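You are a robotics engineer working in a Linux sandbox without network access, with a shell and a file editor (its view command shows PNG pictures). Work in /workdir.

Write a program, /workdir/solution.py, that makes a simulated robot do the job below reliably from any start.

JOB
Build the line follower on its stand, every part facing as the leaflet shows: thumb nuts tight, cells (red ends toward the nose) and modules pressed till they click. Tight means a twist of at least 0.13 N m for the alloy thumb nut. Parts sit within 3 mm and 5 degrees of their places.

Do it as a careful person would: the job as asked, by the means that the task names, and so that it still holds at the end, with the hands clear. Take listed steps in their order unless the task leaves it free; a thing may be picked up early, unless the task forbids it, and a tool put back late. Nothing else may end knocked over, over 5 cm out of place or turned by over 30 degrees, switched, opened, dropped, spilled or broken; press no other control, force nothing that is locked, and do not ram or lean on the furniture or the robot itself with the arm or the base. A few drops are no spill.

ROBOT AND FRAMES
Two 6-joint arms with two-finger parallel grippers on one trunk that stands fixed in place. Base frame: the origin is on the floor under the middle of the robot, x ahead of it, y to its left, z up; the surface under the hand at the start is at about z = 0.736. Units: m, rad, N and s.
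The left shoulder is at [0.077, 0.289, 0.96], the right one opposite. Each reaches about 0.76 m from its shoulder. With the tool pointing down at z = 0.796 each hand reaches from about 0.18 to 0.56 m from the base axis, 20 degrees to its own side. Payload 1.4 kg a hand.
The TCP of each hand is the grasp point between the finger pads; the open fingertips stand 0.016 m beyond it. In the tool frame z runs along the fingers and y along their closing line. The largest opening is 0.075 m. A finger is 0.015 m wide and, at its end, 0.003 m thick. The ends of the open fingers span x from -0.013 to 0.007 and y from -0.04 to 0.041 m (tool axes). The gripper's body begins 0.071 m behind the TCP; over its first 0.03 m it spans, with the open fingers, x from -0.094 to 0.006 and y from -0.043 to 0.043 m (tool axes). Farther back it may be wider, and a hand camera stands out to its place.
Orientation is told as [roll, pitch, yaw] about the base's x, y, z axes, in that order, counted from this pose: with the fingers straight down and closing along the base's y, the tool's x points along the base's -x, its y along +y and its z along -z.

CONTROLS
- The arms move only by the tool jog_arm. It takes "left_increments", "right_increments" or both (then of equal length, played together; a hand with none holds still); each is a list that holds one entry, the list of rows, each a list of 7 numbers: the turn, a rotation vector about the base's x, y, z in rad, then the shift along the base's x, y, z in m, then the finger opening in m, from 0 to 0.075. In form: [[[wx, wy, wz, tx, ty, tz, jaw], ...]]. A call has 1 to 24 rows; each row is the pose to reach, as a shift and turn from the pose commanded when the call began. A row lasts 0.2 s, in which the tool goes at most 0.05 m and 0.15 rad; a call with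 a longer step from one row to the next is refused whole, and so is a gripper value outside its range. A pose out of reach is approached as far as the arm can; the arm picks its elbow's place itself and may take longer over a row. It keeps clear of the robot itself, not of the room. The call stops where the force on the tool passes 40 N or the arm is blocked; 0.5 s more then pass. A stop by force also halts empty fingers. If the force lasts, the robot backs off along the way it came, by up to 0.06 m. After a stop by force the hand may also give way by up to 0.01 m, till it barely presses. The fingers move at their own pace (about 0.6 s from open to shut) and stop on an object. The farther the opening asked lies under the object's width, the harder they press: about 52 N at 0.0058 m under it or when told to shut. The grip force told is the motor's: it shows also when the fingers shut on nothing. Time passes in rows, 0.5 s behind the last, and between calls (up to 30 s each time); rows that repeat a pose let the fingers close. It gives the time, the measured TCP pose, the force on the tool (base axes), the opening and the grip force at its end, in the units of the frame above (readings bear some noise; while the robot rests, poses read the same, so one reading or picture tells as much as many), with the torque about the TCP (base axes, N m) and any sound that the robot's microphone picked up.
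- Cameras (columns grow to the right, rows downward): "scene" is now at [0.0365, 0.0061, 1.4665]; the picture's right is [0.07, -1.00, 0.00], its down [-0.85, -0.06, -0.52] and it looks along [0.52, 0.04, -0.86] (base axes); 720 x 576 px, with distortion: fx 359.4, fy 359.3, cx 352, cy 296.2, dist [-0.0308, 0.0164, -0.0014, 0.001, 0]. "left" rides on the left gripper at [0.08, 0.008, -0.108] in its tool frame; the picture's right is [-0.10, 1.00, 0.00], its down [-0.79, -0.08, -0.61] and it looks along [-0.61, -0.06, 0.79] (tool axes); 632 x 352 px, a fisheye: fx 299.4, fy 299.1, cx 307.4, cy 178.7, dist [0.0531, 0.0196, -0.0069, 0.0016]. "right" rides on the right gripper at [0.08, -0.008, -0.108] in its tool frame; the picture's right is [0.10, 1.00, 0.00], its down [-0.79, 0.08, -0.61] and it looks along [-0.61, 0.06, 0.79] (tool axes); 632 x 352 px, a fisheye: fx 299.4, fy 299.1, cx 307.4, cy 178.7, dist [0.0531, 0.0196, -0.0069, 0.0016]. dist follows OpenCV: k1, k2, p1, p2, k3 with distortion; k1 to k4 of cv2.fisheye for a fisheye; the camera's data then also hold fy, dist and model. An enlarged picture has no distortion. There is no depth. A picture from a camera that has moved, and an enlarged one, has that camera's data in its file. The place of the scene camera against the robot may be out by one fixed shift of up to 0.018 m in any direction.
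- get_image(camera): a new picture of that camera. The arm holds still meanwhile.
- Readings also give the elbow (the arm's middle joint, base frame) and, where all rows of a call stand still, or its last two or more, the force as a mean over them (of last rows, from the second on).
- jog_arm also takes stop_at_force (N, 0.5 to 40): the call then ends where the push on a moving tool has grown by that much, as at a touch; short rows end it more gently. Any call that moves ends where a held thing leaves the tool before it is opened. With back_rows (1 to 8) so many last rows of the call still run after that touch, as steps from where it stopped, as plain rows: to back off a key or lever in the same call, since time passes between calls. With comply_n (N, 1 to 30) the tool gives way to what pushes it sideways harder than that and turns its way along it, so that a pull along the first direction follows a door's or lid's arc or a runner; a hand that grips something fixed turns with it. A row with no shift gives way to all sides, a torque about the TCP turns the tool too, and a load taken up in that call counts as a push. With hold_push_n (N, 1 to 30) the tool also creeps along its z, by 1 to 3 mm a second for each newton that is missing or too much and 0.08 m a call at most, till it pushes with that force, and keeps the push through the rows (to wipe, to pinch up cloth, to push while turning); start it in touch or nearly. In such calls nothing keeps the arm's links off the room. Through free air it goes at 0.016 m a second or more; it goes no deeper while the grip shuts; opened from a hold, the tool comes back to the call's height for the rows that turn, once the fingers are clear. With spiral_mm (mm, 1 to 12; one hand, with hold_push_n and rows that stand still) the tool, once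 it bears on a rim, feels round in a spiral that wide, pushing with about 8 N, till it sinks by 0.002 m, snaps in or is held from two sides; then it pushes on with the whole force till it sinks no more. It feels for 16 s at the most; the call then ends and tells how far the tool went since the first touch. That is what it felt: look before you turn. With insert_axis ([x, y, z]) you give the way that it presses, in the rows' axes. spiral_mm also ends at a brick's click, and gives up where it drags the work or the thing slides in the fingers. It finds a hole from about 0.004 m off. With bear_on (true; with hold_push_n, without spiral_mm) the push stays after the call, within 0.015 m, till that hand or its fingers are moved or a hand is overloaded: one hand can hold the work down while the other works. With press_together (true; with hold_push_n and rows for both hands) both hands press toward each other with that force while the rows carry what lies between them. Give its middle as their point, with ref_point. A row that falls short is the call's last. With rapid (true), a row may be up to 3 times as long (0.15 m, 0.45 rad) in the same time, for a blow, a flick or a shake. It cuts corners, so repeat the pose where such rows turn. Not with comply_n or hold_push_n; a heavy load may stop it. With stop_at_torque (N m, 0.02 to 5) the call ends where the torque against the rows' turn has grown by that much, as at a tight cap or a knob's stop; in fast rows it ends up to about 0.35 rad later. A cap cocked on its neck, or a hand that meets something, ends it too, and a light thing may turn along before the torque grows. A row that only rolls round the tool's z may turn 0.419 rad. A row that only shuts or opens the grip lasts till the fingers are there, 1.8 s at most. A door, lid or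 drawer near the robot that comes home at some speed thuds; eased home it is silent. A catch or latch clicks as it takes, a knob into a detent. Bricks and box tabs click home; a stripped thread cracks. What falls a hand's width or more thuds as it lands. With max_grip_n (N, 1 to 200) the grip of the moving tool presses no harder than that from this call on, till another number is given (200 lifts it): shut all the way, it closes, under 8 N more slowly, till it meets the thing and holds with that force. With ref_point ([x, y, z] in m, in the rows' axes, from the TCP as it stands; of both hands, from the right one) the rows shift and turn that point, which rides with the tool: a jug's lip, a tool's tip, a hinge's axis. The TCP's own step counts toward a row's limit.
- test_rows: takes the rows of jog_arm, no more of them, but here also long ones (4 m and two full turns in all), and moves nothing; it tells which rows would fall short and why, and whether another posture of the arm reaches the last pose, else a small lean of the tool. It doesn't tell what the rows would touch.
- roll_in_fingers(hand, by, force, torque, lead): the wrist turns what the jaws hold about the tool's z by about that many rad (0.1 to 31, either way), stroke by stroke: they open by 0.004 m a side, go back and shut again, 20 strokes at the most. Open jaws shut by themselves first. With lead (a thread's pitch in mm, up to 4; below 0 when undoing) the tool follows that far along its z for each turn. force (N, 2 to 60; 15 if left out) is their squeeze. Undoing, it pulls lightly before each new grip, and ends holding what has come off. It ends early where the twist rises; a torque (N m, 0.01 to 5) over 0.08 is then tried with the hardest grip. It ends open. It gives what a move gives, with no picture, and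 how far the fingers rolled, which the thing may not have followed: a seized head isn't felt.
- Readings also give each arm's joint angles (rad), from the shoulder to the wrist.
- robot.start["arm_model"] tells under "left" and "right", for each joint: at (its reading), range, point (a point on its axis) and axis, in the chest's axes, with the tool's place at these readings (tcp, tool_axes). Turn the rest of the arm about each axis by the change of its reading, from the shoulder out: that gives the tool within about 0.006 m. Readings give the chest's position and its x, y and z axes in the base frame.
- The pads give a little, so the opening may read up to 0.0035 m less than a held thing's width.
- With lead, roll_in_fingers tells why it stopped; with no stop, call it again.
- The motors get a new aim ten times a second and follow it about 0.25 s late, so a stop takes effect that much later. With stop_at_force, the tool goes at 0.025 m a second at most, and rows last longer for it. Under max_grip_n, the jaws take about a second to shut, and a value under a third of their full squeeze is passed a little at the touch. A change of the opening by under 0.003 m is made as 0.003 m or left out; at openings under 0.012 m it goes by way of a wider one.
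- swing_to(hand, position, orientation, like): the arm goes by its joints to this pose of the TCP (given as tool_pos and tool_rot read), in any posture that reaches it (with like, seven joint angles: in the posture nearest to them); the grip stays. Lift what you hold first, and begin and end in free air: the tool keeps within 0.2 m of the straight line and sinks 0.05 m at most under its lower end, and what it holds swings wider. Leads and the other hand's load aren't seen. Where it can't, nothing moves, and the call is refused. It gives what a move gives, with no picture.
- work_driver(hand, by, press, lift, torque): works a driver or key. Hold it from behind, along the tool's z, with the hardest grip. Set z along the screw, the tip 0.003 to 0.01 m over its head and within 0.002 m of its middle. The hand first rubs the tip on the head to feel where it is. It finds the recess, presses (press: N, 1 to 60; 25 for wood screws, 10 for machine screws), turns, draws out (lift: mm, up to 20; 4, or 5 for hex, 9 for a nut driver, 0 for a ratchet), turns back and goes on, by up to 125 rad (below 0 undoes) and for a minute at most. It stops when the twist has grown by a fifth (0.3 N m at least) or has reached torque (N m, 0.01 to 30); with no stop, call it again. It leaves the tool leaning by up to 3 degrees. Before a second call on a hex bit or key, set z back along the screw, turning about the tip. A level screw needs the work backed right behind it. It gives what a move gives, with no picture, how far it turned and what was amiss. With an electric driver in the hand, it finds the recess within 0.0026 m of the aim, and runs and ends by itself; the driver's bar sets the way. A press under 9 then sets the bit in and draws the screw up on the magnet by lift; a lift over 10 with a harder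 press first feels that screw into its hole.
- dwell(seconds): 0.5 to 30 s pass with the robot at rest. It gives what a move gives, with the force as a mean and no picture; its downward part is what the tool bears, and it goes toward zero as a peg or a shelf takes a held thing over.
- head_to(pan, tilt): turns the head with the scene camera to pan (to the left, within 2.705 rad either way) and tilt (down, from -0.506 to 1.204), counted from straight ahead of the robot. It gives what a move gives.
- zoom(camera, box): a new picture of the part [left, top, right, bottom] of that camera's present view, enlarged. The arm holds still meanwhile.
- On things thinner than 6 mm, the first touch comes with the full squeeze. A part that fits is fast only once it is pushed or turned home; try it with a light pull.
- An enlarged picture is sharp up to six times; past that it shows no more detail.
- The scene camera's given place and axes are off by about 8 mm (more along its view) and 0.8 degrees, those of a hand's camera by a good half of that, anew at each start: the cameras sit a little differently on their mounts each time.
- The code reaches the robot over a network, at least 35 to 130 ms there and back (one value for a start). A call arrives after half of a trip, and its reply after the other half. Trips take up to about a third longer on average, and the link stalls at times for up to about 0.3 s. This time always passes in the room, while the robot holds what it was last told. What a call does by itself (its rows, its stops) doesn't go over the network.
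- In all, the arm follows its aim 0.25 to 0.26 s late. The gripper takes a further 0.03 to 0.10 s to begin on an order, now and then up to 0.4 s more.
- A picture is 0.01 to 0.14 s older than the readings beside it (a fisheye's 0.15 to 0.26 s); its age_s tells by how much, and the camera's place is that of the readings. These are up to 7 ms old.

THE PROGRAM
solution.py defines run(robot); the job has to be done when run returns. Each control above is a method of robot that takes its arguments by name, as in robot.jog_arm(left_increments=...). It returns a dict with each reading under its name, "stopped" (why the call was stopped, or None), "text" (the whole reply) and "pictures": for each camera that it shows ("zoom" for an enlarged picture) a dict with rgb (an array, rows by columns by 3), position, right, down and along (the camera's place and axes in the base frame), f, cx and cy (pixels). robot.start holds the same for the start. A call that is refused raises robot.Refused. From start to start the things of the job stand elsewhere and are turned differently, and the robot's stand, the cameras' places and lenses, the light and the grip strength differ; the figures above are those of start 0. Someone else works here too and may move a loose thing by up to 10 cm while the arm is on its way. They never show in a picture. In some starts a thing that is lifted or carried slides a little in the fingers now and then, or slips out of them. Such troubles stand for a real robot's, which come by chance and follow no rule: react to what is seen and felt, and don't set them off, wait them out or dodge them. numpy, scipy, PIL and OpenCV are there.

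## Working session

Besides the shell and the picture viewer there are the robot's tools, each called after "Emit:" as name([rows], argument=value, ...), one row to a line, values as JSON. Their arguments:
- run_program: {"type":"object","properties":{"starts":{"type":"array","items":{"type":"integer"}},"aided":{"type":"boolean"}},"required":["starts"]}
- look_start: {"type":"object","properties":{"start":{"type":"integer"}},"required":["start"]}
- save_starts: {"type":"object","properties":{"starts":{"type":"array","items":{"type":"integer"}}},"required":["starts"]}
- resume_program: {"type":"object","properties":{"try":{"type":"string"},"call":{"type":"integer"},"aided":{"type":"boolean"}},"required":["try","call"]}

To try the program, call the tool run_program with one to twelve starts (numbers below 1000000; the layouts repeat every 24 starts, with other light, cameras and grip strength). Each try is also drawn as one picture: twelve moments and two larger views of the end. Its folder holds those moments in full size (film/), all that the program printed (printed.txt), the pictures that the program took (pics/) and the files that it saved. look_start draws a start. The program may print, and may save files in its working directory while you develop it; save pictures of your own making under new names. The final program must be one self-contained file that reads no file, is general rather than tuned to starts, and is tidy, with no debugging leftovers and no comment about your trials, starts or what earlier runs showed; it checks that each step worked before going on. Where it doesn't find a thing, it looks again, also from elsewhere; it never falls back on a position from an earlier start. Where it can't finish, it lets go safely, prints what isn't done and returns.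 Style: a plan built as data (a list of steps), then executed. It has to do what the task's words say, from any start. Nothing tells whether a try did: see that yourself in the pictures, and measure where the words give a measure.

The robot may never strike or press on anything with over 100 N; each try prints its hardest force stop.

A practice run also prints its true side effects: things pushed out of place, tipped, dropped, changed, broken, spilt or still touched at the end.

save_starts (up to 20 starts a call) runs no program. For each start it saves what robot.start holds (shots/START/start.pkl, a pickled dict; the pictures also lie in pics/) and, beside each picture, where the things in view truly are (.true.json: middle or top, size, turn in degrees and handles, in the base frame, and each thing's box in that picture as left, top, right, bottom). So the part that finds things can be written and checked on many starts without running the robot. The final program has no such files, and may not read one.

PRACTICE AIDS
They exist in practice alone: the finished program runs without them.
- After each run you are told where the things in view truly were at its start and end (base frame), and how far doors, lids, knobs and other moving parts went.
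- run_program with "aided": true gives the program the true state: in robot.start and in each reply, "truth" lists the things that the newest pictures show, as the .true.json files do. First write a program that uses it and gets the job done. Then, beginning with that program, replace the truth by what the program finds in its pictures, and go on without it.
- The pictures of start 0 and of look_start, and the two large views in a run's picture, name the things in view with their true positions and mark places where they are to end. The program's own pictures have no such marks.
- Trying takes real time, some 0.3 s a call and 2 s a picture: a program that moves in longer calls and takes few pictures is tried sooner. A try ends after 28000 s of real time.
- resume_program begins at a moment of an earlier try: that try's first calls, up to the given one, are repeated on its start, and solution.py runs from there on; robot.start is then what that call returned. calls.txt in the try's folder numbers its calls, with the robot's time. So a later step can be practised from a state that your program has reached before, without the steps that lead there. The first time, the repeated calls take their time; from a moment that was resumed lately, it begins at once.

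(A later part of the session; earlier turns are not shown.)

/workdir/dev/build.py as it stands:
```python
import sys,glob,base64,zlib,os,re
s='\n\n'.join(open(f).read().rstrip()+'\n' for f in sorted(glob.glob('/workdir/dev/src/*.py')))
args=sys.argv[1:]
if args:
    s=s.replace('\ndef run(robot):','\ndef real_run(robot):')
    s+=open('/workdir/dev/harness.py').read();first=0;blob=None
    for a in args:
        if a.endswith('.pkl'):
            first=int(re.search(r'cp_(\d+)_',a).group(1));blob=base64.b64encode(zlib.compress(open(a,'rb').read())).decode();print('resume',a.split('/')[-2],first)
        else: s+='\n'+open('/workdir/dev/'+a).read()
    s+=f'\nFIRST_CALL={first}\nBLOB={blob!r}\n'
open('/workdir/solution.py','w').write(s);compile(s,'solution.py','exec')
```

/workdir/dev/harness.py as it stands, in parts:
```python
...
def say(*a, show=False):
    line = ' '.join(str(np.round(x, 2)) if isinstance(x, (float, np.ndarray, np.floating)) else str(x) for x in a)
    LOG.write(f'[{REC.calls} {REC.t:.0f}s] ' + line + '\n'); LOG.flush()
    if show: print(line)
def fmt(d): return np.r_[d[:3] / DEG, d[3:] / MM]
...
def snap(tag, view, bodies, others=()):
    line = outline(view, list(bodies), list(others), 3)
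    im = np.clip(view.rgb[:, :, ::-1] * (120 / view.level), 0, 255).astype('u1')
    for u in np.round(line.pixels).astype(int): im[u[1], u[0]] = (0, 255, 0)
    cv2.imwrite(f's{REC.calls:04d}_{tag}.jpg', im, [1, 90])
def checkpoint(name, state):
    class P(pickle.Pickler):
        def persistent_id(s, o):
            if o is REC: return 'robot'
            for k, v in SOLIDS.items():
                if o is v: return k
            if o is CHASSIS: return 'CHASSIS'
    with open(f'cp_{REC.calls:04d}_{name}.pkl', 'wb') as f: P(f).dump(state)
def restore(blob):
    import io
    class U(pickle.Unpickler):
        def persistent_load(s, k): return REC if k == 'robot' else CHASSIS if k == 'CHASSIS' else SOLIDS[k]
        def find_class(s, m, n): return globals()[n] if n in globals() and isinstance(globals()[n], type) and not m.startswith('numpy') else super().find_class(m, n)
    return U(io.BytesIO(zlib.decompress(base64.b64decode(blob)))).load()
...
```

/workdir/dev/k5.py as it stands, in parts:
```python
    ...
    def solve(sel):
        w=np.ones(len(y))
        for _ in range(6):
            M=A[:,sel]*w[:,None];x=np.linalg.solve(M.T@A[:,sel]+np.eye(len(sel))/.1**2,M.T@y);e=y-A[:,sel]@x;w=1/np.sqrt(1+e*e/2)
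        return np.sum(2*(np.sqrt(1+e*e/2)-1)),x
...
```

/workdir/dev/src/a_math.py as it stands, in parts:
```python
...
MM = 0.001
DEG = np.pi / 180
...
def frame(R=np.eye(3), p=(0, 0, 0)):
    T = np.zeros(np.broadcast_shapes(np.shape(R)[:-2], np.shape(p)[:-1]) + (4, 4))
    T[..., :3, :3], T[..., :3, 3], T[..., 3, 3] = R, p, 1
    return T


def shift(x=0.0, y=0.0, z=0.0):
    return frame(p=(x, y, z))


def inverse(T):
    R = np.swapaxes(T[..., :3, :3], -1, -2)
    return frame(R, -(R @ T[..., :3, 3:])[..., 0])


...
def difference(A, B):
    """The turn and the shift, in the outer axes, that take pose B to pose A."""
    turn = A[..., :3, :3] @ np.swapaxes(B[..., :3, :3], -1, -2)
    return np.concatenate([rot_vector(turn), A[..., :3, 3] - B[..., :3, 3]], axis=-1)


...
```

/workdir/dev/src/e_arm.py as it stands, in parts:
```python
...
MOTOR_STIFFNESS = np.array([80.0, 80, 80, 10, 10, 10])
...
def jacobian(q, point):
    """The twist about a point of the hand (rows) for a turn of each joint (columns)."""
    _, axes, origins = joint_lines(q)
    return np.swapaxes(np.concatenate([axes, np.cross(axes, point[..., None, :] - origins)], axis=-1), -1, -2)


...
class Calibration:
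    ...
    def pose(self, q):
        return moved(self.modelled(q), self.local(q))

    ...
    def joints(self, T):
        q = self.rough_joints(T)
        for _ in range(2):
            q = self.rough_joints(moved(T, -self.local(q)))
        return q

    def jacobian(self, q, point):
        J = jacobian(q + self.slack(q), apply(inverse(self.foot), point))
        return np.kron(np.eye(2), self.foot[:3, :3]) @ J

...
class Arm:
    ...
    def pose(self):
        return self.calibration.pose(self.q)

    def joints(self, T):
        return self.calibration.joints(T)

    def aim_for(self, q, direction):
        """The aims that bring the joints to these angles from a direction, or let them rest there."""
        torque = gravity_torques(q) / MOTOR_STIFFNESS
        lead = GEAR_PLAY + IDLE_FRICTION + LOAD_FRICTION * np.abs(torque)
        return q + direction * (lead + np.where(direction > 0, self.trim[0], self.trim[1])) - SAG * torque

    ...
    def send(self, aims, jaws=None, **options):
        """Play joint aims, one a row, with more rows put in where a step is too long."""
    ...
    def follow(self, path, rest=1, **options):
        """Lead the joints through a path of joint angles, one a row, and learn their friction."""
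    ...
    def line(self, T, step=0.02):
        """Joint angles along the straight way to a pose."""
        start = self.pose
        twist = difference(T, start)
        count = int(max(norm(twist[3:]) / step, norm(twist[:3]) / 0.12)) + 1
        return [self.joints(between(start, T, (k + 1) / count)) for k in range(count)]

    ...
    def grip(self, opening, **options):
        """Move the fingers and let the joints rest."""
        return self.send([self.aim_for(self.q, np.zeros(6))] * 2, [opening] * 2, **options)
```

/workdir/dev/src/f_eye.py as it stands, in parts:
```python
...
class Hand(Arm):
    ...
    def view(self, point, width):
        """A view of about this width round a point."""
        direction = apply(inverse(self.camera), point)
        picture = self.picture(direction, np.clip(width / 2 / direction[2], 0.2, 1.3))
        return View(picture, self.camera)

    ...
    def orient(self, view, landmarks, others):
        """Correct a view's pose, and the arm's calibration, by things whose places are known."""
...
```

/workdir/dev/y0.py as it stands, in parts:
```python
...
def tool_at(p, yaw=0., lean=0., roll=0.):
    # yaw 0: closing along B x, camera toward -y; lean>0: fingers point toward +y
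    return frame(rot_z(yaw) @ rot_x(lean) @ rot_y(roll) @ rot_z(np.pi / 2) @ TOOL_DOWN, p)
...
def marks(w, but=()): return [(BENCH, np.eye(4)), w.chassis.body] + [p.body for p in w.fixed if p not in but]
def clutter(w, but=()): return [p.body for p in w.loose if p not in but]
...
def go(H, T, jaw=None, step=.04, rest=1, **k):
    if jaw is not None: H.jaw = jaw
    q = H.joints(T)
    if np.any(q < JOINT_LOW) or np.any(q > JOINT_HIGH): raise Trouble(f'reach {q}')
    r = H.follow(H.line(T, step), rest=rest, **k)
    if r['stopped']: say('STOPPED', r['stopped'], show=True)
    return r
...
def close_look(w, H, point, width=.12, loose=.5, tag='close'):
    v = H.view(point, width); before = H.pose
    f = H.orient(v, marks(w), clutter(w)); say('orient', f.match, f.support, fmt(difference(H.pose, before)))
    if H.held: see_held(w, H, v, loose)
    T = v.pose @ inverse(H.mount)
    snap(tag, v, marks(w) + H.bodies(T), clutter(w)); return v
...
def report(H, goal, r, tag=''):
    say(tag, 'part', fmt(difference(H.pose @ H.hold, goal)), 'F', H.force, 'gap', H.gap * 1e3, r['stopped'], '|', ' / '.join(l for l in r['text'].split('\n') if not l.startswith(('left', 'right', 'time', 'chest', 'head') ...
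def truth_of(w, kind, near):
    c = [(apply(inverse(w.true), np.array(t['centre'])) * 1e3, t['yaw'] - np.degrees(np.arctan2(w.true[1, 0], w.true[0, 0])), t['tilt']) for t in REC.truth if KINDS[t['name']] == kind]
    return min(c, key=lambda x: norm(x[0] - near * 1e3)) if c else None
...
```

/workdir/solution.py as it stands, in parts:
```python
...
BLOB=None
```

View /workdir/pics/m1.png

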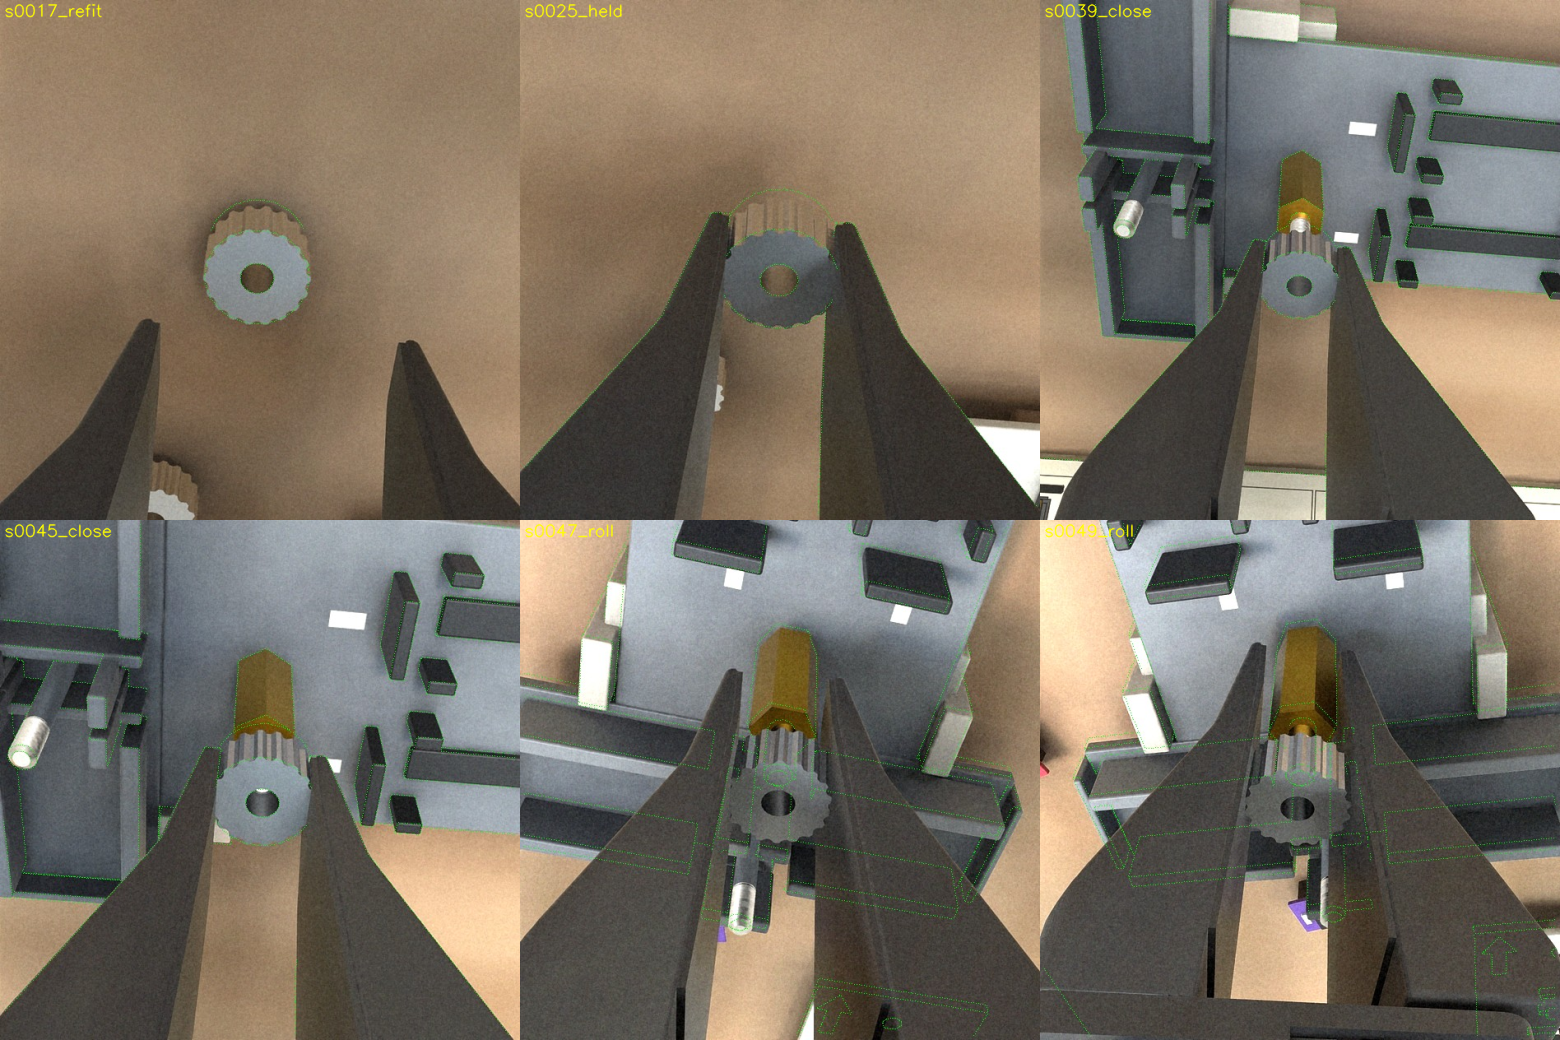

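```bash
cd /workdir/dev; cat >> y0.py <<'E'
def text(r): return ' / '.join(l for l in r['text'].split('\n') if not l.startswith(('left', 'right', 'time', 'chest', 'head')))
def load_aim(H, q, point, F):
    return H.calibration.jacobian(q, point)[3:].T @ F / MOTOR_STIFFNESS
def downward(H, q, point): return np.clip(np.linalg.solve(H.calibration.jacobian(q, point), [0, 0, 0, 0, 0, -1.]) * 2, -1, 1)
def press(H, point, n0, n1, rows=6, **k):
    q = H.q; d = downward(H, q, point)
    aims = [H.aim_for(q, d * min(1, n / 2)) + load_aim(H, q, point, np.array([0, 0, -n])) for n in np.linspace(n0, n1, rows + 1)[1:]]
    return H.send(aims + aims[-1:] * 2, **k)
E
cat > y4.py <<'E'
def experiment(robot):
    w = restore(BLOB); H = w.hands['right']; part = H.held
    goal = frame(p=(.072, 0, .068)); P = goal[:3, 3]
    r = H.follow(H.line(shift(z=-.0065) @ goal @ inverse(H.hold), .0015)); report(H, goal, r, 'down')
    n0 = 0
    for n in (3, 8, 15, 25, 3, 0):
        r = press(H, P, n0, n); report(H, goal, r, f'press {n}'); say(r['right_mean force'], (H.aim - H.motors) * 1e3); n0 = n
    close_look(w, H, P, .09); report(H, goal, r); say('truth', truth_of(w, 'thumb nut', P))
    H.grip(.03); H.held = None; z = .0615
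    def at(a): return H.joints(tool_at([.072, 0, z + .016], a, .26))
    go(H, tool_at([.072, 0, z + .016], 0, .26))
    A = 1.1
    say(at(A), at(-A))
    for k in range(22):
        H.jaw = .03; r = H.follow([at(a) for a in np.linspace(-A if k else 0, A, 8)[1:]], rapid=True); e0 = fmt(difference(H.pose, tool_at([.072, 0, z + .016], A, .26)))
        if k == 0:
            v = H.view(P, .09); H.orient(v, marks(w), clutter(w)); snap('pre', v, marks(w))
        r = H.grip(0., max_grip_n=20); g = r['right_grasp_force']; t0 = r['right_wrist_torque']
        path = np.array([at(a) for a in np.linspace(A, -A, 18)[1:]])
        dirs = np.clip(np.diff(np.vstack([H.q, path]), axis=0) / 1e-3, -1, 1)
        aims = [a + load_aim(H, q, P, np.array([0, 0, -2.])) for a, q in zip(H.aim_for(path, dirs), path)]
        r = H.send(aims + aims[-1:], stop_at_torque=.4)
        say(k, 'start', e0, 'grip', g, H.gap * 1e3, 'end', fmt(difference(H.pose, tool_at([.072, 0, z + .016], -A, .26))), 'tq', t0, r['right_wrist_torque'], H.force, r['stopped'], text(r))
        H.grip(H.jaw); H.grip(.03)
        if k % 3 == 0 or r['stopped']:
            v = H.view(P, .07); snap('roll', v, marks(w)); say('truth', truth_of(w, 'thumb nut', P))
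            z = (truth_of(w, 'thumb nut', P)[0][2] - 6) * MM
        if k % 6 == 5: checkpoint('stroke', w)
E
python3 build.py y0.py y4.py ../runs/014_start1/cp_0041_hover.pkl
```

```text
resume 014_start1 41
```

Emit:
resume_program(try="014_start1", call=41, aided=true)

```text
start 1: the program ran to its end; ended at 291 s after 129 calls; force stops 0; side effects: none; picture: runs/015_start1/film.png
truly, at the start (base frame, m): drive unit middle [0.531, 0.173, 0.78], turned -95.0 degrees; drive unit middle [0.523, 0.074, 0.78], turned -95.0 degrees; clamp bar middle [0.5, 0.253, 0.762], turned -95.0 degrees; upper deck middle [0.529, -0.417, 0.764], turned -95.0 degrees; lithium cell middle [0.316, -0.123, 0.745], turned -66.0 degrees; line sensor middle [0.462, -0.322, 0.755], turned 100.0 degrees; lithium cell middle [0.434, 0.073, 0.757], turned -95.0 degrees; line sensor middle [0.31, -0.255, 0.743], turned 23.0 degrees; alloy thumb nut middle [0.401, -0.109, 0.753], turned -14.0 degrees; alloy thumb nut middle [0.435, -0.511, 0.753], turned 27.0 degrees; alloy thumb nut middle [0.49, -0.533, 0.753], turned -79.0 degrees; controller board middle [0.347, -0.426, 0.755], turned 17.0 degrees; driver module middle [0.381, -0.239, 0.757], turned 103.0 degrees; buzzer module middle [0.587, -0.466, 0.757], turned 25.0 degrees; range sensor middle [0.482, -0.618, 0.743], turned 57.0 degrees
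truly, at the end (base frame, m): drive unit middle [0.531, 0.173, 0.78], turned -95.0 degrees; drive unit middle [0.523, 0.074, 0.78], turned -95.0 degrees; clamp bar middle [0.5, 0.253, 0.762], turned -95.0 degrees; upper deck middle [0.529, -0.417, 0.764], turned -95.0 degrees; lithium cell middle [0.316, -0.123, 0.745], turned -66.0 degrees; line sensor middle [0.462, -0.322, 0.755], turned 100.0 degrees; lithium cell middle [0.434, 0.073, 0.757], turned -95.0 degrees; line sensor middle [0.31, -0.255, 0.743], turned 23.0 degrees; alloy thumb nut middle [0.401, -0.109, 0.753], turned -14.0 degrees; alloy thumb nut middle [0.481, -0.213, 0.81], turned 24.0 degrees; alloy thumb nut middle [0.49, -0.533, 0.753], turned -79.0 degrees; controller board middle [0.347, -0.426, 0.755], turned 17.0 degrees; driver module middle [0.381, -0.239, 0.757], turned 103.0 degrees; buzzer module middle [0.587, -0.466, 0.757], turned 25.0 degrees; range sensor middle [0.482, -0.618, 0.743], turned 57.0 degrees; robot chassis middle [0.487, -0.141, 0.785], turned -95.0 degrees
calls 170 sim 291 real 370
```

```bash
cd /workdir; cat runs/015*/log.txt | cut -c1-330 | sed 's/  */ /g; s/np.float64//'
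```

```text
[42 51s] down part [-0.27 -0.03 -0.14 0.33 -1.22 -7.64] F [ 2.76 -6.61 0.89] gap 16.0 None | 
[43 53s] press 3 part [-0.27 -0.03 -0.14 0.25 -0.9 -8.44] F [ 0.84 -1.73 6.07] gap 16.0 None | 
[43 53s] [-1.38, -0.27, 6.7] [ -0.48 34.61 21.24 -22.92 3.85 0.22]
[44 55s] press 8 part [-0.29 -0.07 -0.14 0.31 -0.77 -9.23] F [-0.05 0.43 10.61] gap 16.0 None | 
[44 55s] [0.46, -0.01, 10.59] [ -0.13 60.2 32.9 -47.34 7.25 0.68]
[45 57s] press 15 part [ -0.29 -0.07 -0.14 0.37 -0.93 -10.53] F [ 1.51 -2.65 16.76] gap 16.0 None | 
[45 57s] [-3.19, -1.27, 16.99] [ -0.26 97. 45.46 -77.73 15.23 0.77]
[46 60s] press 25 part [ -0.41 -0.19 -0.14 0.62 -0.89 -12.72] F [ 0.92 -2.87 27.16] gap 15.8 None | 
[46 60s] [-1.95, -0.72, 27.6] [ 0.57 142.71 74.8 -128.17 24.52 1.85]
[47 62s] press 3 part [-0.27 -0.09 -0.14 0.41 -0.8 -9.04] F [-0.05 -0.65 8.69] gap 15.8 None | 
[47 62s] [-0.94, -0.33, 10.12] [ 0.68 43.87 22.92 -31.53 4.8 -0.59]
[48 64s] press 0 part [-0.21 0.02 -0.15 0.08 -0.78 -7.15] F [ 0.1 -0.01 1.3 ] gap 15.8 None | 
[48 64s] [0.23, -0.09, 1.58] [ 0.27 -1.92 -2.92 -2.23 2.35 0.9 ]
[49 64s] orient 0.81 654.92 [ 0.24 0.07 0.13 -0.19 0.81 0.63]
[49 64s] held 0.42 [-0.04 -0.41 -0.03 -0.15 0.03 -0.24] sd [0.59 0.65 0.69 0.28 0.07 0.38]
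[49 64s] part [ 0.41 0.15 0.02 -0.14 -0.14 -6.16] F [ 0.1 -0.01 1.3 ] gap 15.8 None | 
[49 64s] truth (array([71.93, 0.09, 67.5 ]), (115.80158039857704), 0)
[51 67s] [ 0.22 0.64 0.02 0.69 -0.14 -0.77] [ 0.23 0.69 -0.07 0.89 0.3 1.41]
[55 76s] 0 start [ 0.05 -0.07 -0.23 -1.76 1.45 0.36] grip 0.4 16.8 end [-0.38 -0.33 0.06 1.57 0.2 -0.54] tq [-0.05, -0.02, -0.01] [0.09, -0.02, 0.05] [ 2.33 -5.16 1.8 ] None 
[58 78s] truth (array([71.93, 0.09, 67.5 ]), (-7.198419601422955), 0)
[61 86s] 1 start [-0. -0.04 -1.07 -0.43 1.01 0.17] grip 0.0 16.0 end [-0.26 -0.27 0.55 1.49 0.19 -0.66] tq [0.03, -0.02, 0.0] [0.11, 0.05, 0.04] [ 1.39 -4.67 3.92] None 
[66 96s] 2 start [ 0.03 0.01 -0.95 -0.6 1.08 0.37] grip 0.2 16.4 end [-0.02 -0.15 0.36 1.44 -0.03 -0.69] tq [0.0, 0.03, 0.01] [0.07, 0.04, 0.07] [ 2.5 -5.96 2.29] None 
[71 106s] 3 start [ 0.07 -0.16 -0.21 -0.12 1.28 0.55] grip 0.2 17.0 end [-0.12 -0.2 0.53 1.53 -0.17 -0.38] tq [-0.01, -0.01, 0.01] [0.05, 0.04, 0.04] [ 2.93 -6.31 1.58] None 
[74 108s] truth (array([71.93, 0.09, 66.5 ]), (-25.198419601422955), 0)
[77 116s] 4 start [ 0.08 0.11 -1.07 -0.73 0.78 0.37] grip 11.7 17.2 end [-0.27 -0.27 0.41 1.52 0.16 -0.76] tq [-0.01, -0.02, 0.05] [0.07, -0.02, 0.04] [ 2.12 -6.19 2.39] None 
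[82 126s] 5 start [ 0. -0.04 -1.09 -0.28 0.55 0.07] grip 0.6 16.0 end [-0.14 -0.14 0.61 1.37 -0.23 -1.17] tq [0.01, 0.06, 0.05] [0.06, 0.05, 0.08] [ 1.89 -5.81 2.29] None 
[87 136s] 6 start [ 0.12 -0.06 -0.32 -0.2 0.76 0.36] grip 0.1 16.4 end [-0.26 -0.27 0.46 1.51 0.16 -0.46] tq [0.0, 0.07, 0.06] [0.06, 0.02, 0.06] [ 1.83 -5.12 2.81] None 
[90 138s] truth (array([71.93, 0.09, 65.5 ]), (-34.198419601422955), 0)
[93 146s] 7 start [ 0.58 -0.01 -0.87 -0.17 1.67 1.19] grip 9.6 17.0 end [-0.14 -0.15 0.5 1.34 -0.12 -0.17] tq [0.01, 0.07, 0.05] [0.08, 0.04, 0.06] [ 2.63 -5.04 2.01] None 
[98 156s] 8 start [ 0.5 0.08 -0.95 -0.42 1.32 0.9 ] grip 11.1 17.2 end [-0.36 -0.31 0.52 1.58 0.11 -0.34] tq [0.05, 0.03, 0.07] [0.12, 0.05, 0.09] [ 2.03 -6.38 1.48] None 
[103 165s] 9 start [ 0.1 -0.21 -0.84 0.05 1.39 0.15] grip 0.1 16.0 end [-0.34 0.01 0.33 0.6 -0.37 -1.02] tq [-0.01, 0.0, 0.06] [0.06, 0.07, 0.1] [ 2.04 -6.49 2.08] None 
[106 168s] truth (array([71.93, 0.09, 64.5 ]), (-42.198419601422955), 0)
[109 176s] 10 start [ 0.14 0.23 -0.62 -1.25 1.16 0.27] grip 0.1 16.4 end [-0.46 -0.36 0.48 1.53 0.13 -0.53] tq [0.01, 0.01, 0.02] [0.07, -0.05, 0.07] [ 1.95 -5.4 2.2 ] None 
[114 185s] 11 start [ 0.15 -0.11 -0.88 -0.18 1.03 0.15] grip 10.7 16.8 end [-0.04 -0.1 0.52 1.22 -0.21 -0.88] tq [0.02, 0.07, -0.04] [0.06, 0.04, 0.04] [ 2.77 -5.61 0.8 ] None 
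[119 195s] 12 start [ 0.68 0.41 -0.33 -1.91 3.1 1.6 ] grip 12.6 17.2 end [ 0.3 -0.44 0.55 2.18 1.05 0.43] tq [-0.02, 0.03, 0.03] [0.06, 0.05, 0.01] [ 2.85 -5.32 2.2 ] None 
[122 197s] truth (array([71.93, 0.09, 64.5 ]), (-62.198419601422955), 0)
[125 205s] 13 start [ 0.06 -0.06 -0.8 -0.09 0.37 -0.13] grip 0.0 16.0 end [-0.14 -0.14 0.54 1.34 0.03 -0.67] tq [0.03, 0.01, 0.05] [0.05, 0.07, 0.08] [ 1.86 -4.31 2.52] None 
[130 215s] 14 start [ 0.08 -0.01 -0.94 -0.33 0.78 0.06] grip 0.2 16.4 end [-0.3 0.02 0.03 0.82 -0.4 -0.82] tq [0.05, -0.01, 0.01] [0.08, 0.03, 0.09] [ 1.78 -4.51 2.02] None 
[135 225s] 15 start [ 0.1 -0.21 -0.86 0.23 0.95 0.35] grip 0.0 17.0 end [-0.44 0.09 0.38 0.55 -0.59 -0.7 ] tq [0.0, -0.09, 0.05] [0.09, -0.05, 0.04] [ 1.95 -6.61 2.58] None 
[138 227s] truth (array([71.93, 0.09, 63.5 ]), (-71.19841960142296), 0)
[141 235s] 16 start [ 0.48 0.03 -0.95 -0.47 2.02 0.51] grip 0.0 17.2 end [-0.01 -0.4 0.57 2.08 0.51 -0.41] tq [0.0, 0.01, 0.05] [0.07, 0.01, 0.04] [ 2.46 -5.43 0.9 ] None 
[146 245s] 17 start [ 0.03 0.02 -0.93 -0.51 0.98 0.37] grip 4.5 17.0 end [-0.29 -0.21 0.52 1.51 -0.23 -1.34] tq [0.07, 0.2, 0.0] [0.09, -0.05, 0.15] [ 2.22 -6.26 0.98] None 
[151 254s] 18 start [ 0.31 0.2 -0.77 -0.76 0.87 0.94] grip 0.1 0.0 end [ 2.89 -0.88 65.71 -3.3 12.96 2.83] tq [-0.01, 0.02, 0.06] [-0.04, 0.06, -0.03] [-0.18 0.97 0.92] stopped in row 9 (right hand): the held thing left the tool; the commanded pose is now the measured one stopped in row 9 (right hand): the held thing lef
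[154 256s] truth (array([72.02, -0.9 , 62.5 ]), (119.80158039857704), 0)
[157 266s] 19 start [ 0.04 -0.34 -0.31 0.29 0.48 -0.05] grip 0.0 17.0 end [-0.31 0.17 1.46 0.12 -1. -2.42] tq [0.02, -0.01, 0.06] [0.08, -0.04, 0.17] [ 2.23 -5.16 1.4 ] None 
[162 276s] 20 start [-0.18 -0.16 -0.29 -0.45 0.3 -0.2 ] grip 0.1 17.0 end [-0.32 0.16 1.23 0.01 -0.61 -2.32] tq [-0.01, 0.01, 0.04] [0.12, -0.03, 0.16] [ 3. -5.89 0.79] None 
[167 289s] 21 start [ 0.01 -0.27 -0.43 -0.15 0.99 0.26] grip 12.0 17.0 end [-0.44 0.04 1.23 0.29 -0.66 -2.11] tq [0.01, 0.09, 0.02] [0.08, -0.04, 0.15] [ 1.71 -6.1 1.19] None 
[170 291s] truth (array([71.93, 0.09, 62.5 ]), (118.80158039857704), 0)
```

```bash
cd /workdir/dev; cat > y5.py <<'E'
def experiment(robot):
    w = restore(BLOB); H = w.hands['right']; part = H.held
    goal = frame(p=(.072, 0, .068)); P = goal[:3, 3]
    r = H.follow(H.line(shift(z=-.0065) @ goal @ inverse(H.hold), .0015)); report(H, goal, r, 'down')
    H.grip(.03); H.held = None; z = .061
    def T(a): return tool_at([.072, 0, z + .016], a, .26)
    def at(a): return H.joints(T(a))
    def aims_of(path, start):
        path = np.array(path); return list(H.aim_for(path, np.clip(np.diff(np.vstack([start, path]), axis=0) / 1e-3, -1, 1)))
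    A, Bk = 1.9, -1.35
    say(at(A), at(Bk))
    H.follow([at(a) for a in np.linspace(0, Bk, 6)], rapid=True)
    for k in range(9):
        t0 = time.time()
        back = aims_of([at(a) for a in np.linspace(Bk, A, 9)[1:]], H.q); turn = aims_of([at(a) for a in np.linspace(A, Bk, 9)[1:]], at(A))
        aims = [H.aim] + back + back[-1:] * 2 + turn
        jaws = [.03] * (2 + len(back)) + [0.] * (1 + len(turn))
        r = H.send(aims, jaws, rapid=True); z -= (A - Bk) / 6.283 * .0008
        say(k, time.time() - t0, H.gap * 1e3, r['right_grasp_force'], 'end', fmt(difference(H.pose, T(Bk))), 'tq', r['right_wrist_torque'], H.force, text(r))
        if k % 2 == 0: v = H.view(P, .07); snap('roll', v, marks(w)); say('truth', truth_of(w, 'thumb nut', P))
    checkpoint('near', w)
    for k in range(8):
        back = aims_of([at(a) for a in np.linspace(Bk, A, 9)[1:]], H.q) if k == 0 else aims_of([at(a) for a in np.linspace(a1, A, 9)[1:]], H.q)
        H.send([H.aim] + back + back[-1:] * 2, [.03] * (2 + len(back)) + [0.], rapid=True); t0 = H.reply['right_wrist_torque']
        r = H.send(aims_of([at(a) for a in np.linspace(A, Bk, 25)[1:]], at(A)), stop_at_torque=.12)
        a1 = np.arctan2(-H.pose[1, 1], -H.pose[0, 1]); z -= (A - a1) / 6.283 * .0008
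        say('slow', k, a1, H.gap * 1e3, 'end', fmt(difference(H.pose, T(a1))), 'tq', t0, r['right_wrist_torque'], H.force, text(r))
        v = H.view(P, .07); snap('roll', v, marks(w)); say('truth', truth_of(w, 'thumb nut', P))
        if r['stopped']: break
    for tq in (0, .1, .15, .2, .25, .3, .35, .4, .5, .6, .8):
        q = H.q; J = H.calibration.jacobian(q, H.pose[:3, 3]); d = np.clip(np.linalg.solve(J, [0, 0, -1., 0, 0, 0]) * 3, -1, 1)
        r = H.send([H.aim_for(q, d) + J[2] * -tq / MOTOR_STIFFNESS] * 3)
        say('tq', tq, np.degrees(np.arctan2(-H.pose[1, 1], -H.pose[0, 1])), r['right_wrist_torque'], H.force, H.gap * 1e3, text(r))
        v = H.view(P, .07); say('truth', truth_of(w, 'thumb nut', P))
    H.grip(0.); H.grip(.03); v = H.view(P, .07); say('truth', truth_of(w, 'thumb nut', P)); snap('roll', v, marks(w))
E
python3 build.py y0.py y5.py ../runs/014_start1/cp_0041_hover.pkl
```

```text
resume 014_start1 41
```

Emit:
resume_program(try="014_start1", call=41, aided=true)

```text
start 1: the program ran to its end; ended at 166 s after 57 calls; force stops 0; side effects: none; picture: runs/016_start1/film.png
truly, at the start (base frame, m): drive unit middle [0.531, 0.173, 0.78], turned -95.0 degrees; drive unit middle [0.523, 0.074, 0.78], turned -95.0 degrees; clamp bar middle [0.5, 0.253, 0.762], turned -95.0 degrees; upper deck middle [0.529, -0.417, 0.764], turned -95.0 degrees; lithium cell middle [0.316, -0.123, 0.745], turned -66.0 degrees; line sensor middle [0.462, -0.322, 0.755], turned 100.0 degrees; lithium cell middle [0.434, 0.073, 0.757], turned -95.0 degrees; line sensor middle [0.31, -0.255, 0.743], turned 23.0 degrees; alloy thumb nut middle [0.401, -0.109, 0.753], turned -14.0 degrees; alloy thumb nut middle [0.435, -0.511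, 0.753], turned 27.0 degrees; alloy thumb nut middle [0.49, -0.533, 0.753], turned -79.0 degrees; controller board middle [0.347, -0.426, 0.755], turned 17.0 degrees; driver module middle [0.381, -0.239, 0.757], turned 103.0 degrees; buzzer module middle [0.587, -0.466, 0.757], turned 25.0 degrees; range sensor middle [0.482, -0.618, 0.743], turned 57.0 degrees
truly, at the end (base frame, m): drive unit middle [0.531, 0.173, 0.78], turned -95.0 degrees; drive unit middle [0.523, 0.074, 0.78], turned -95.0 degrees; clamp bar middle [0.5, 0.253, 0.762], turned -95.0 degrees; upper deck middle [0.529, -0.417, 0.764], turned -95.0 degrees; lithium cell middle [0.316, -0.123, 0.745], turned -66.0 degrees; line sensor middle [0.462, -0.322, 0.755], turned 100.0 degrees; lithium cell middle [0.434, 0.073, 0.757], turned -95.0 degrees; line sensor middle [0.31, -0.255, 0.743], turned 23.0 degrees; alloy thumb nut middle [0.401, -0.109, 0.753], turned -14.0 degrees; alloy thumb nut middle [0.481, -0.213, 0.81], turned 31.0 degrees; alloy thumb nut middle [0.49, -0.533, 0.753], turned -79.0 degrees; controller board middle [0.347, -0.426, 0.755], turned 17.0 degrees; driver module middle [0.381, -0.239, 0.757], turned 103.0 degrees; buzzer module middle [0.587, -0.466, 0.757], turned 25.0 degrees; range sensor middle [0.482, -0.618, 0.743], turned 57.0 degrees; robot chassis middle [0.487, -0.141, 0.785], turned -94.0 degrees
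calls 98 sim 165 real 229
```

```bash
cd /workdir; cat runs/016*/log.txt | cut -c1-330 | sed 's/  */ /g; s/np.float64//; s/\.\([0-9]\)[0-9]\{8,\}/.\1/g'
```

```text
[42 51s] down part [-0.27 -0.03 -0.14 0.33 -1.22 -7.64] F [ 2.76 -6.61 0.89] gap 16.0 None | 
[43 52s] [ 0.22 0.69 -0.07 0.93 -0.22 -1.59] [ 0.23 0.71 -0.11 0.97 0.3 1.67]
[45 58s] 0 7.78 15.8 55.2 end [-0.66 -0.24 4.65 2.25 1.16 0.82] tq [0.06, -0.06, 0.03] [ 1.37 -5.6 -0.39] 
[46 58s] truth (array([71.85, 1.09, 67.5 ]), (-58.1), 1)
[47 64s] 1 8.13 15.6 54.9 end [-0.34 -0.15 4.84 2.02 1.24 -0.01] tq [-0.02, -0.05, 0.05] [ 1.81 -4.85 -1.08] 
[48 69s] 2 8.25 15.6 54.9 end [-0.24 -0.12 4.84 2.08 1.05 0.39] tq [-0.11, -0.03, 0.06] [ 1.74 -6.37 -0.4 ] 
[49 69s] truth (array([72.85, 1.17, 67.5 ]), (-55.1), 1)
[50 75s] 3 8.72 15.6 54.9 end [-0.29 -0.2 1.2 2.21 0.84 0.55] tq [-0.15, 0.0, 0.09] [-0.05 -5.31 -0.89] 
[51 80s] 4 8.43 15.6 55.2 end [-0.08 -0.15 1.23 2.31 0.64 0.03] tq [-0.13, -0.07, 0.05] [ 0.93 -7.44 -0.42] 
[52 80s] truth (array([71.85, 1.09, 66.5 ]), (-53.1), 1)
[53 86s] 5 8.44 15.6 55.0 end [-0.13 -0.24 2.51 2.51 0.8 0.63] tq [-0.08, -0.06, 0.05] [ 0.81 -6.05 -0.1 ] 
[54 91s] 6 8.72 15.6 54.7 end [-0.26 -0.24 4.72 2.46 0.92 -0.35] tq [-0.03, -0.08, 0.04] [ 2.68 -6.8 -0.21] 
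[55 91s] truth (array([71.85, 1.09, 65.5 ]), (-52.1), 1)
[56 96s] 7 8.02 15.6 55.1 end [-0.52 -0.31 4.91 2.39 1.15 0.6 ] tq [-0.11, -0.04, 0.04] [ 2.66 -6.59 -0.61] 
[57 102s] 8 8.42 15.6 54.9 end [-0.21 -0.22 4.91 2.43 1.03 0.46] tq [-0.04, -0.05, 0.02] [ 0.54 -6.38 0.1 ] 
[58 102s] truth (array([71.85, 1.09, 64.5 ]), (-52.1), 0)
[61 114s] slow 0 -1.33 15.6 end [-0.32 -0.18 0. 1.93 0.96 0.95] tq [-0.03, 0.01, -0.05] [-0.01, -0.07, 0.06] [ 3.04 -6.27 -0.2 ] 
[62 114s] truth (array([71.85, 1.09, 64.5 ]), (127.8), 1)
[65 126s] slow 1 -1.33 15.6 end [-0.05 -0.11 0. 2. -0.1 0.62] tq [0.0, 0.02, -0.09] [-0.11, -0.08, 0.04] [ 1.97 -6.67 0.79] 
[66 126s] truth (array([71.93, 0.09, 63.5 ]), (-52.1), 0)
[69 138s] slow 2 -1.32 15.6 end [-0.39 -0.29 0. 1.96 0.33 0.37] tq [-0.2, 0.07, -0.06] [-0.14, -0.08, 0.16] [ 1.54 -6.4 0.3 ] 
[70 138s] truth (array([71.93, 0.09, 63.5 ]), (125.8), 1)
[72 144s] slow 3 1.82 15.6 end [ 0.16 -0.08 -0. 0.15 -1.19 0.79] tq [-0.17, 0.06, -0.2] [-0.06, -0.03, -0.23] [-0.15 -6.5 -2.11] stopped in row 4 (right hand): the torque grew by the amount asked; the commanded pose is now the measured one
[73 144s] truth (array([71.93, 0.09, 63.5 ]), (126.8), 1)
[74 145s] tq 0 104.86 [-0.13, -0.07, -0.16] [ 0.81 -3.62 -1.36] 15.6 
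[75 145s] truth (array([71.93, 0.09, 63.5 ]), (126.8), 1)
[76 147s] tq 0.1 104.86 [-0.14, -0.03, -0.07] [-0.3 -3.61 -1.46] 15.6 
[77 147s] truth (array([71.93, 0.09, 65.5 ]), (126.8), 0)
[78 149s] tq 0.15 104.85 [-0.09, -0.02, -0.08] [ 0.18 -3.35 -2.65] 15.6 
[79 149s] truth (array([71.93, 0.09, 65.5 ]), (126.8), 0)
[80 150s] tq 0.2 104.85 [-0.15, -0.08, -0.06] [ 0.24 -6.35 -3.1 ] 15.6 
[81 150s] truth (array([71.93, 0.09, 65.5 ]), (126.8), 0)
[82 152s] tq 0.25 104.71 [-0.14, -0.09, -0.01] [-0.46 -5.2 -3.58] 15.6 
[83 152s] truth (array([71.93, 0.09, 65.5 ]), (126.8), 0)
[84 154s] tq 0.3 104.61 [-0.12, -0.1, 0.0] [ 0.35 -5.34 -2.89] 15.6 
[85 154s] truth (array([71.93, 0.09, 65.5 ]), (126.8), 0)
[86 156s] tq 0.35 104.44 [-0.08, -0.06, 0.06] [-0.65 -5.42 -3.09] 15.6 
[87 156s] truth (array([72.02, -0.9 , 65.5 ]), (126.8), 0)
[88 157s] tq 0.4 104.36 [-0.1, -0.04, 0.05] [-0.33 -5.6 -2.69] 15.6 
[89 157s] truth (array([72.02, -0.9 , 65.5 ]), (126.8), 0)
[90 159s] tq 0.5 103.88 [-0.1, -0.04, 0.19] [ 2.11 -5.99 -3.5 ] 15.6 
[91 159s] truth (array([71.93, 0.09, 66.5 ]), (125.8), 0)
[92 161s] tq 0.6 103.51 [-0.17, -0.05, 0.22] [ 0.25 -6.55 -3.01] 15.6 
[93 161s] truth (array([71.93, 0.09, 67.5 ]), (125.8), 0)
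[94 162s] tq 0.8 102.21 [-0.03, -0.06, 0.25] [ 0.55 -4.11 -3.77] 15.6 
[95 162s] truth (array([71.93, 0.09, 67.5 ]), (124.8), 0)
[98 165s] truth (array([71.93, 0.09, 62.5 ]), (125.8), 0)
```

```bash
cd /workdir/dev; ls ../runs/016_start1/*.pkl; cat > y6.py <<'E'
def experiment(robot):
    w = restore(BLOB); H = w.hands['right']; P = np.array([.072, 0, .068]); z = .0575
    def T(a): return tool_at([.072, 0, z + .016], a, .26)
    def at(a): return H.joints(T(a))
    def yaw(): return np.arctan2(-H.pose[1, 1], -H.pose[0, 1])
    def aims_of(path, start, push=0.):
        path = np.array(path); A = H.aim_for(path, np.clip(np.diff(np.vstack([start, path]), axis=0) / 1e-3, -1, 1))
        return [a + load_aim(H, q, P, np.array([0, 0, -push])) for a, q in zip(A, path)]
    def stroke(A, Bk):
        back = aims_of([at(a) for a in np.linspace(yaw(), A, 9)[1:]], H.q); turn = aims_of([at(a) for a in np.linspace(A, Bk, 9)[1:]], at(A), 1.5)
        r = H.send([H.aim] + back + back[-1:] * 2 + turn, [.03] * (2 + len(back)) + [0.] * (1 + len(turn)), rapid=True)
        v = H.view(P, .07); say('stroke', r['right_wrist_torque'], 'truth', truth_of(w, 'thumb nut', P), truth_of(w, 'chassis', P))
    stroke(1.9, -1.35); stroke(1.9, -1.35); stroke(1.6, -1.0)
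    for rep in range(2):
        back = aims_of([at(a) for a in np.linspace(yaw(), .55, 6)[1:]], H.q); H.send([H.aim] + back + back[-1:], [.03] * (2 + len(back)), rapid=True)
        H.grip(0.); checkpoint('seat', w); last = H.q
        for a in np.arange(.5, -.55, -.05):
            r = H.send(aims_of([at(a)], at(a + .05), 2.) * 2)
            J = H.calibration.jacobian(H.q, H.pose[:3, 3])
            H.rested = True; H.view(P, .07)
            say('a', a / DEG, 'tool', yaw() / DEG, 'lag', (H.aim - H.motors) * 1e3, r['right_wrist_torque'], H.force, H.gap * 1e3, 'truth', truth_of(w, 'thumb nut', P), text(r))
            if r['stopped']: return
    H.grip(0.); H.grip(.03); v = H.view(P, .07); say('truth', truth_of(w, 'thumb nut', P)); snap('roll', v, marks(w))
E
python3 build.py y0.py y6.py ../runs/016_start1/cp_0058_near.pkl
```

```text
../runs/016_start1/cp_0058_near.pkl
../runs/016_start1/log.pkl
resume 016_start1 58
```

Emit:
resume_program(try="016_start1", call=58, aided=true)

```text
start 1: the program ran to its end; ended at 168 s after 86 calls; force stops 0; side effects: lf nut1 is still touched; picture: runs/017_start1/film.png
truly, at the start (base frame, m): drive unit middle [0.531, 0.173, 0.78], turned -95.0 degrees; drive unit middle [0.523, 0.074, 0.78], turned -95.0 degrees; clamp bar middle [0.5, 0.253, 0.762], turned -95.0 degrees; upper deck middle [0.529, -0.417, 0.764], turned -95.0 degrees; lithium cell middle [0.316, -0.123, 0.745], turned -66.0 degrees; line sensor middle [0.462, -0.322, 0.755], turned 100.0 degrees; lithium cell middle [0.434, 0.073, 0.757], turned -95.0 degrees; line sensor middle [0.31, -0.255, 0.743], turned 23.0 degrees; alloy thumb nut middle [0.401, -0.109, 0.753], turned -14.0 degrees; alloy thumb nut middle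 [0.435, -0.511, 0.753], turned 27.0 degrees; alloy thumb nut middle [0.49, -0.533, 0.753], turned -79.0 degrees; controller board middle [0.347, -0.426, 0.755], turned 17.0 degrees; driver module middle [0.381, -0.239, 0.757], turned 103.0 degrees; buzzer module middle [0.587, -0.466, 0.757], turned 25.0 degrees; range sensor middle [0.482, -0.618, 0.743], turned 57.0 degrees
truly, at the end (base frame, m): drive unit middle [0.531, 0.173, 0.78], turned -95.0 degrees; drive unit middle [0.523, 0.074, 0.78], turned -95.0 degrees; clamp bar middle [0.5, 0.253, 0.762], turned -95.0 degrees; upper deck middle [0.529, -0.417, 0.764], turned -95.0 degrees; lithium cell middle [0.316, -0.123, 0.745], turned -66.0 degrees; line sensor middle [0.462, -0.322, 0.755], turned 100.0 degrees; lithium cell middle [0.434, 0.073, 0.757], turned -95.0 degrees; line sensor middle [0.31, -0.255, 0.743], turned 23.0 degrees; alloy thumb nut middle [0.401, -0.109, 0.753], turned -14.0 degrees; alloy thumb nut middle [0.481, -0.213, 0.81], turned 25.0 degrees; alloy thumb nut middle [0.49, -0.533, 0.753], turned -79.0 degrees; controller board middle [0.347, -0.426, 0.755], turned 17.0 degrees; driver module middle [0.381, -0.239, 0.757], turned 103.0 degrees; buzzer module middle [0.587, -0.466, 0.757], turned 25.0 degrees; range sensor middle [0.482, -0.618, 0.743], turned 57.0 degrees; robot chassis middle [0.487, -0.141, 0.785], turned -95.0 degrees
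calls 144 sim 168 real 145
```

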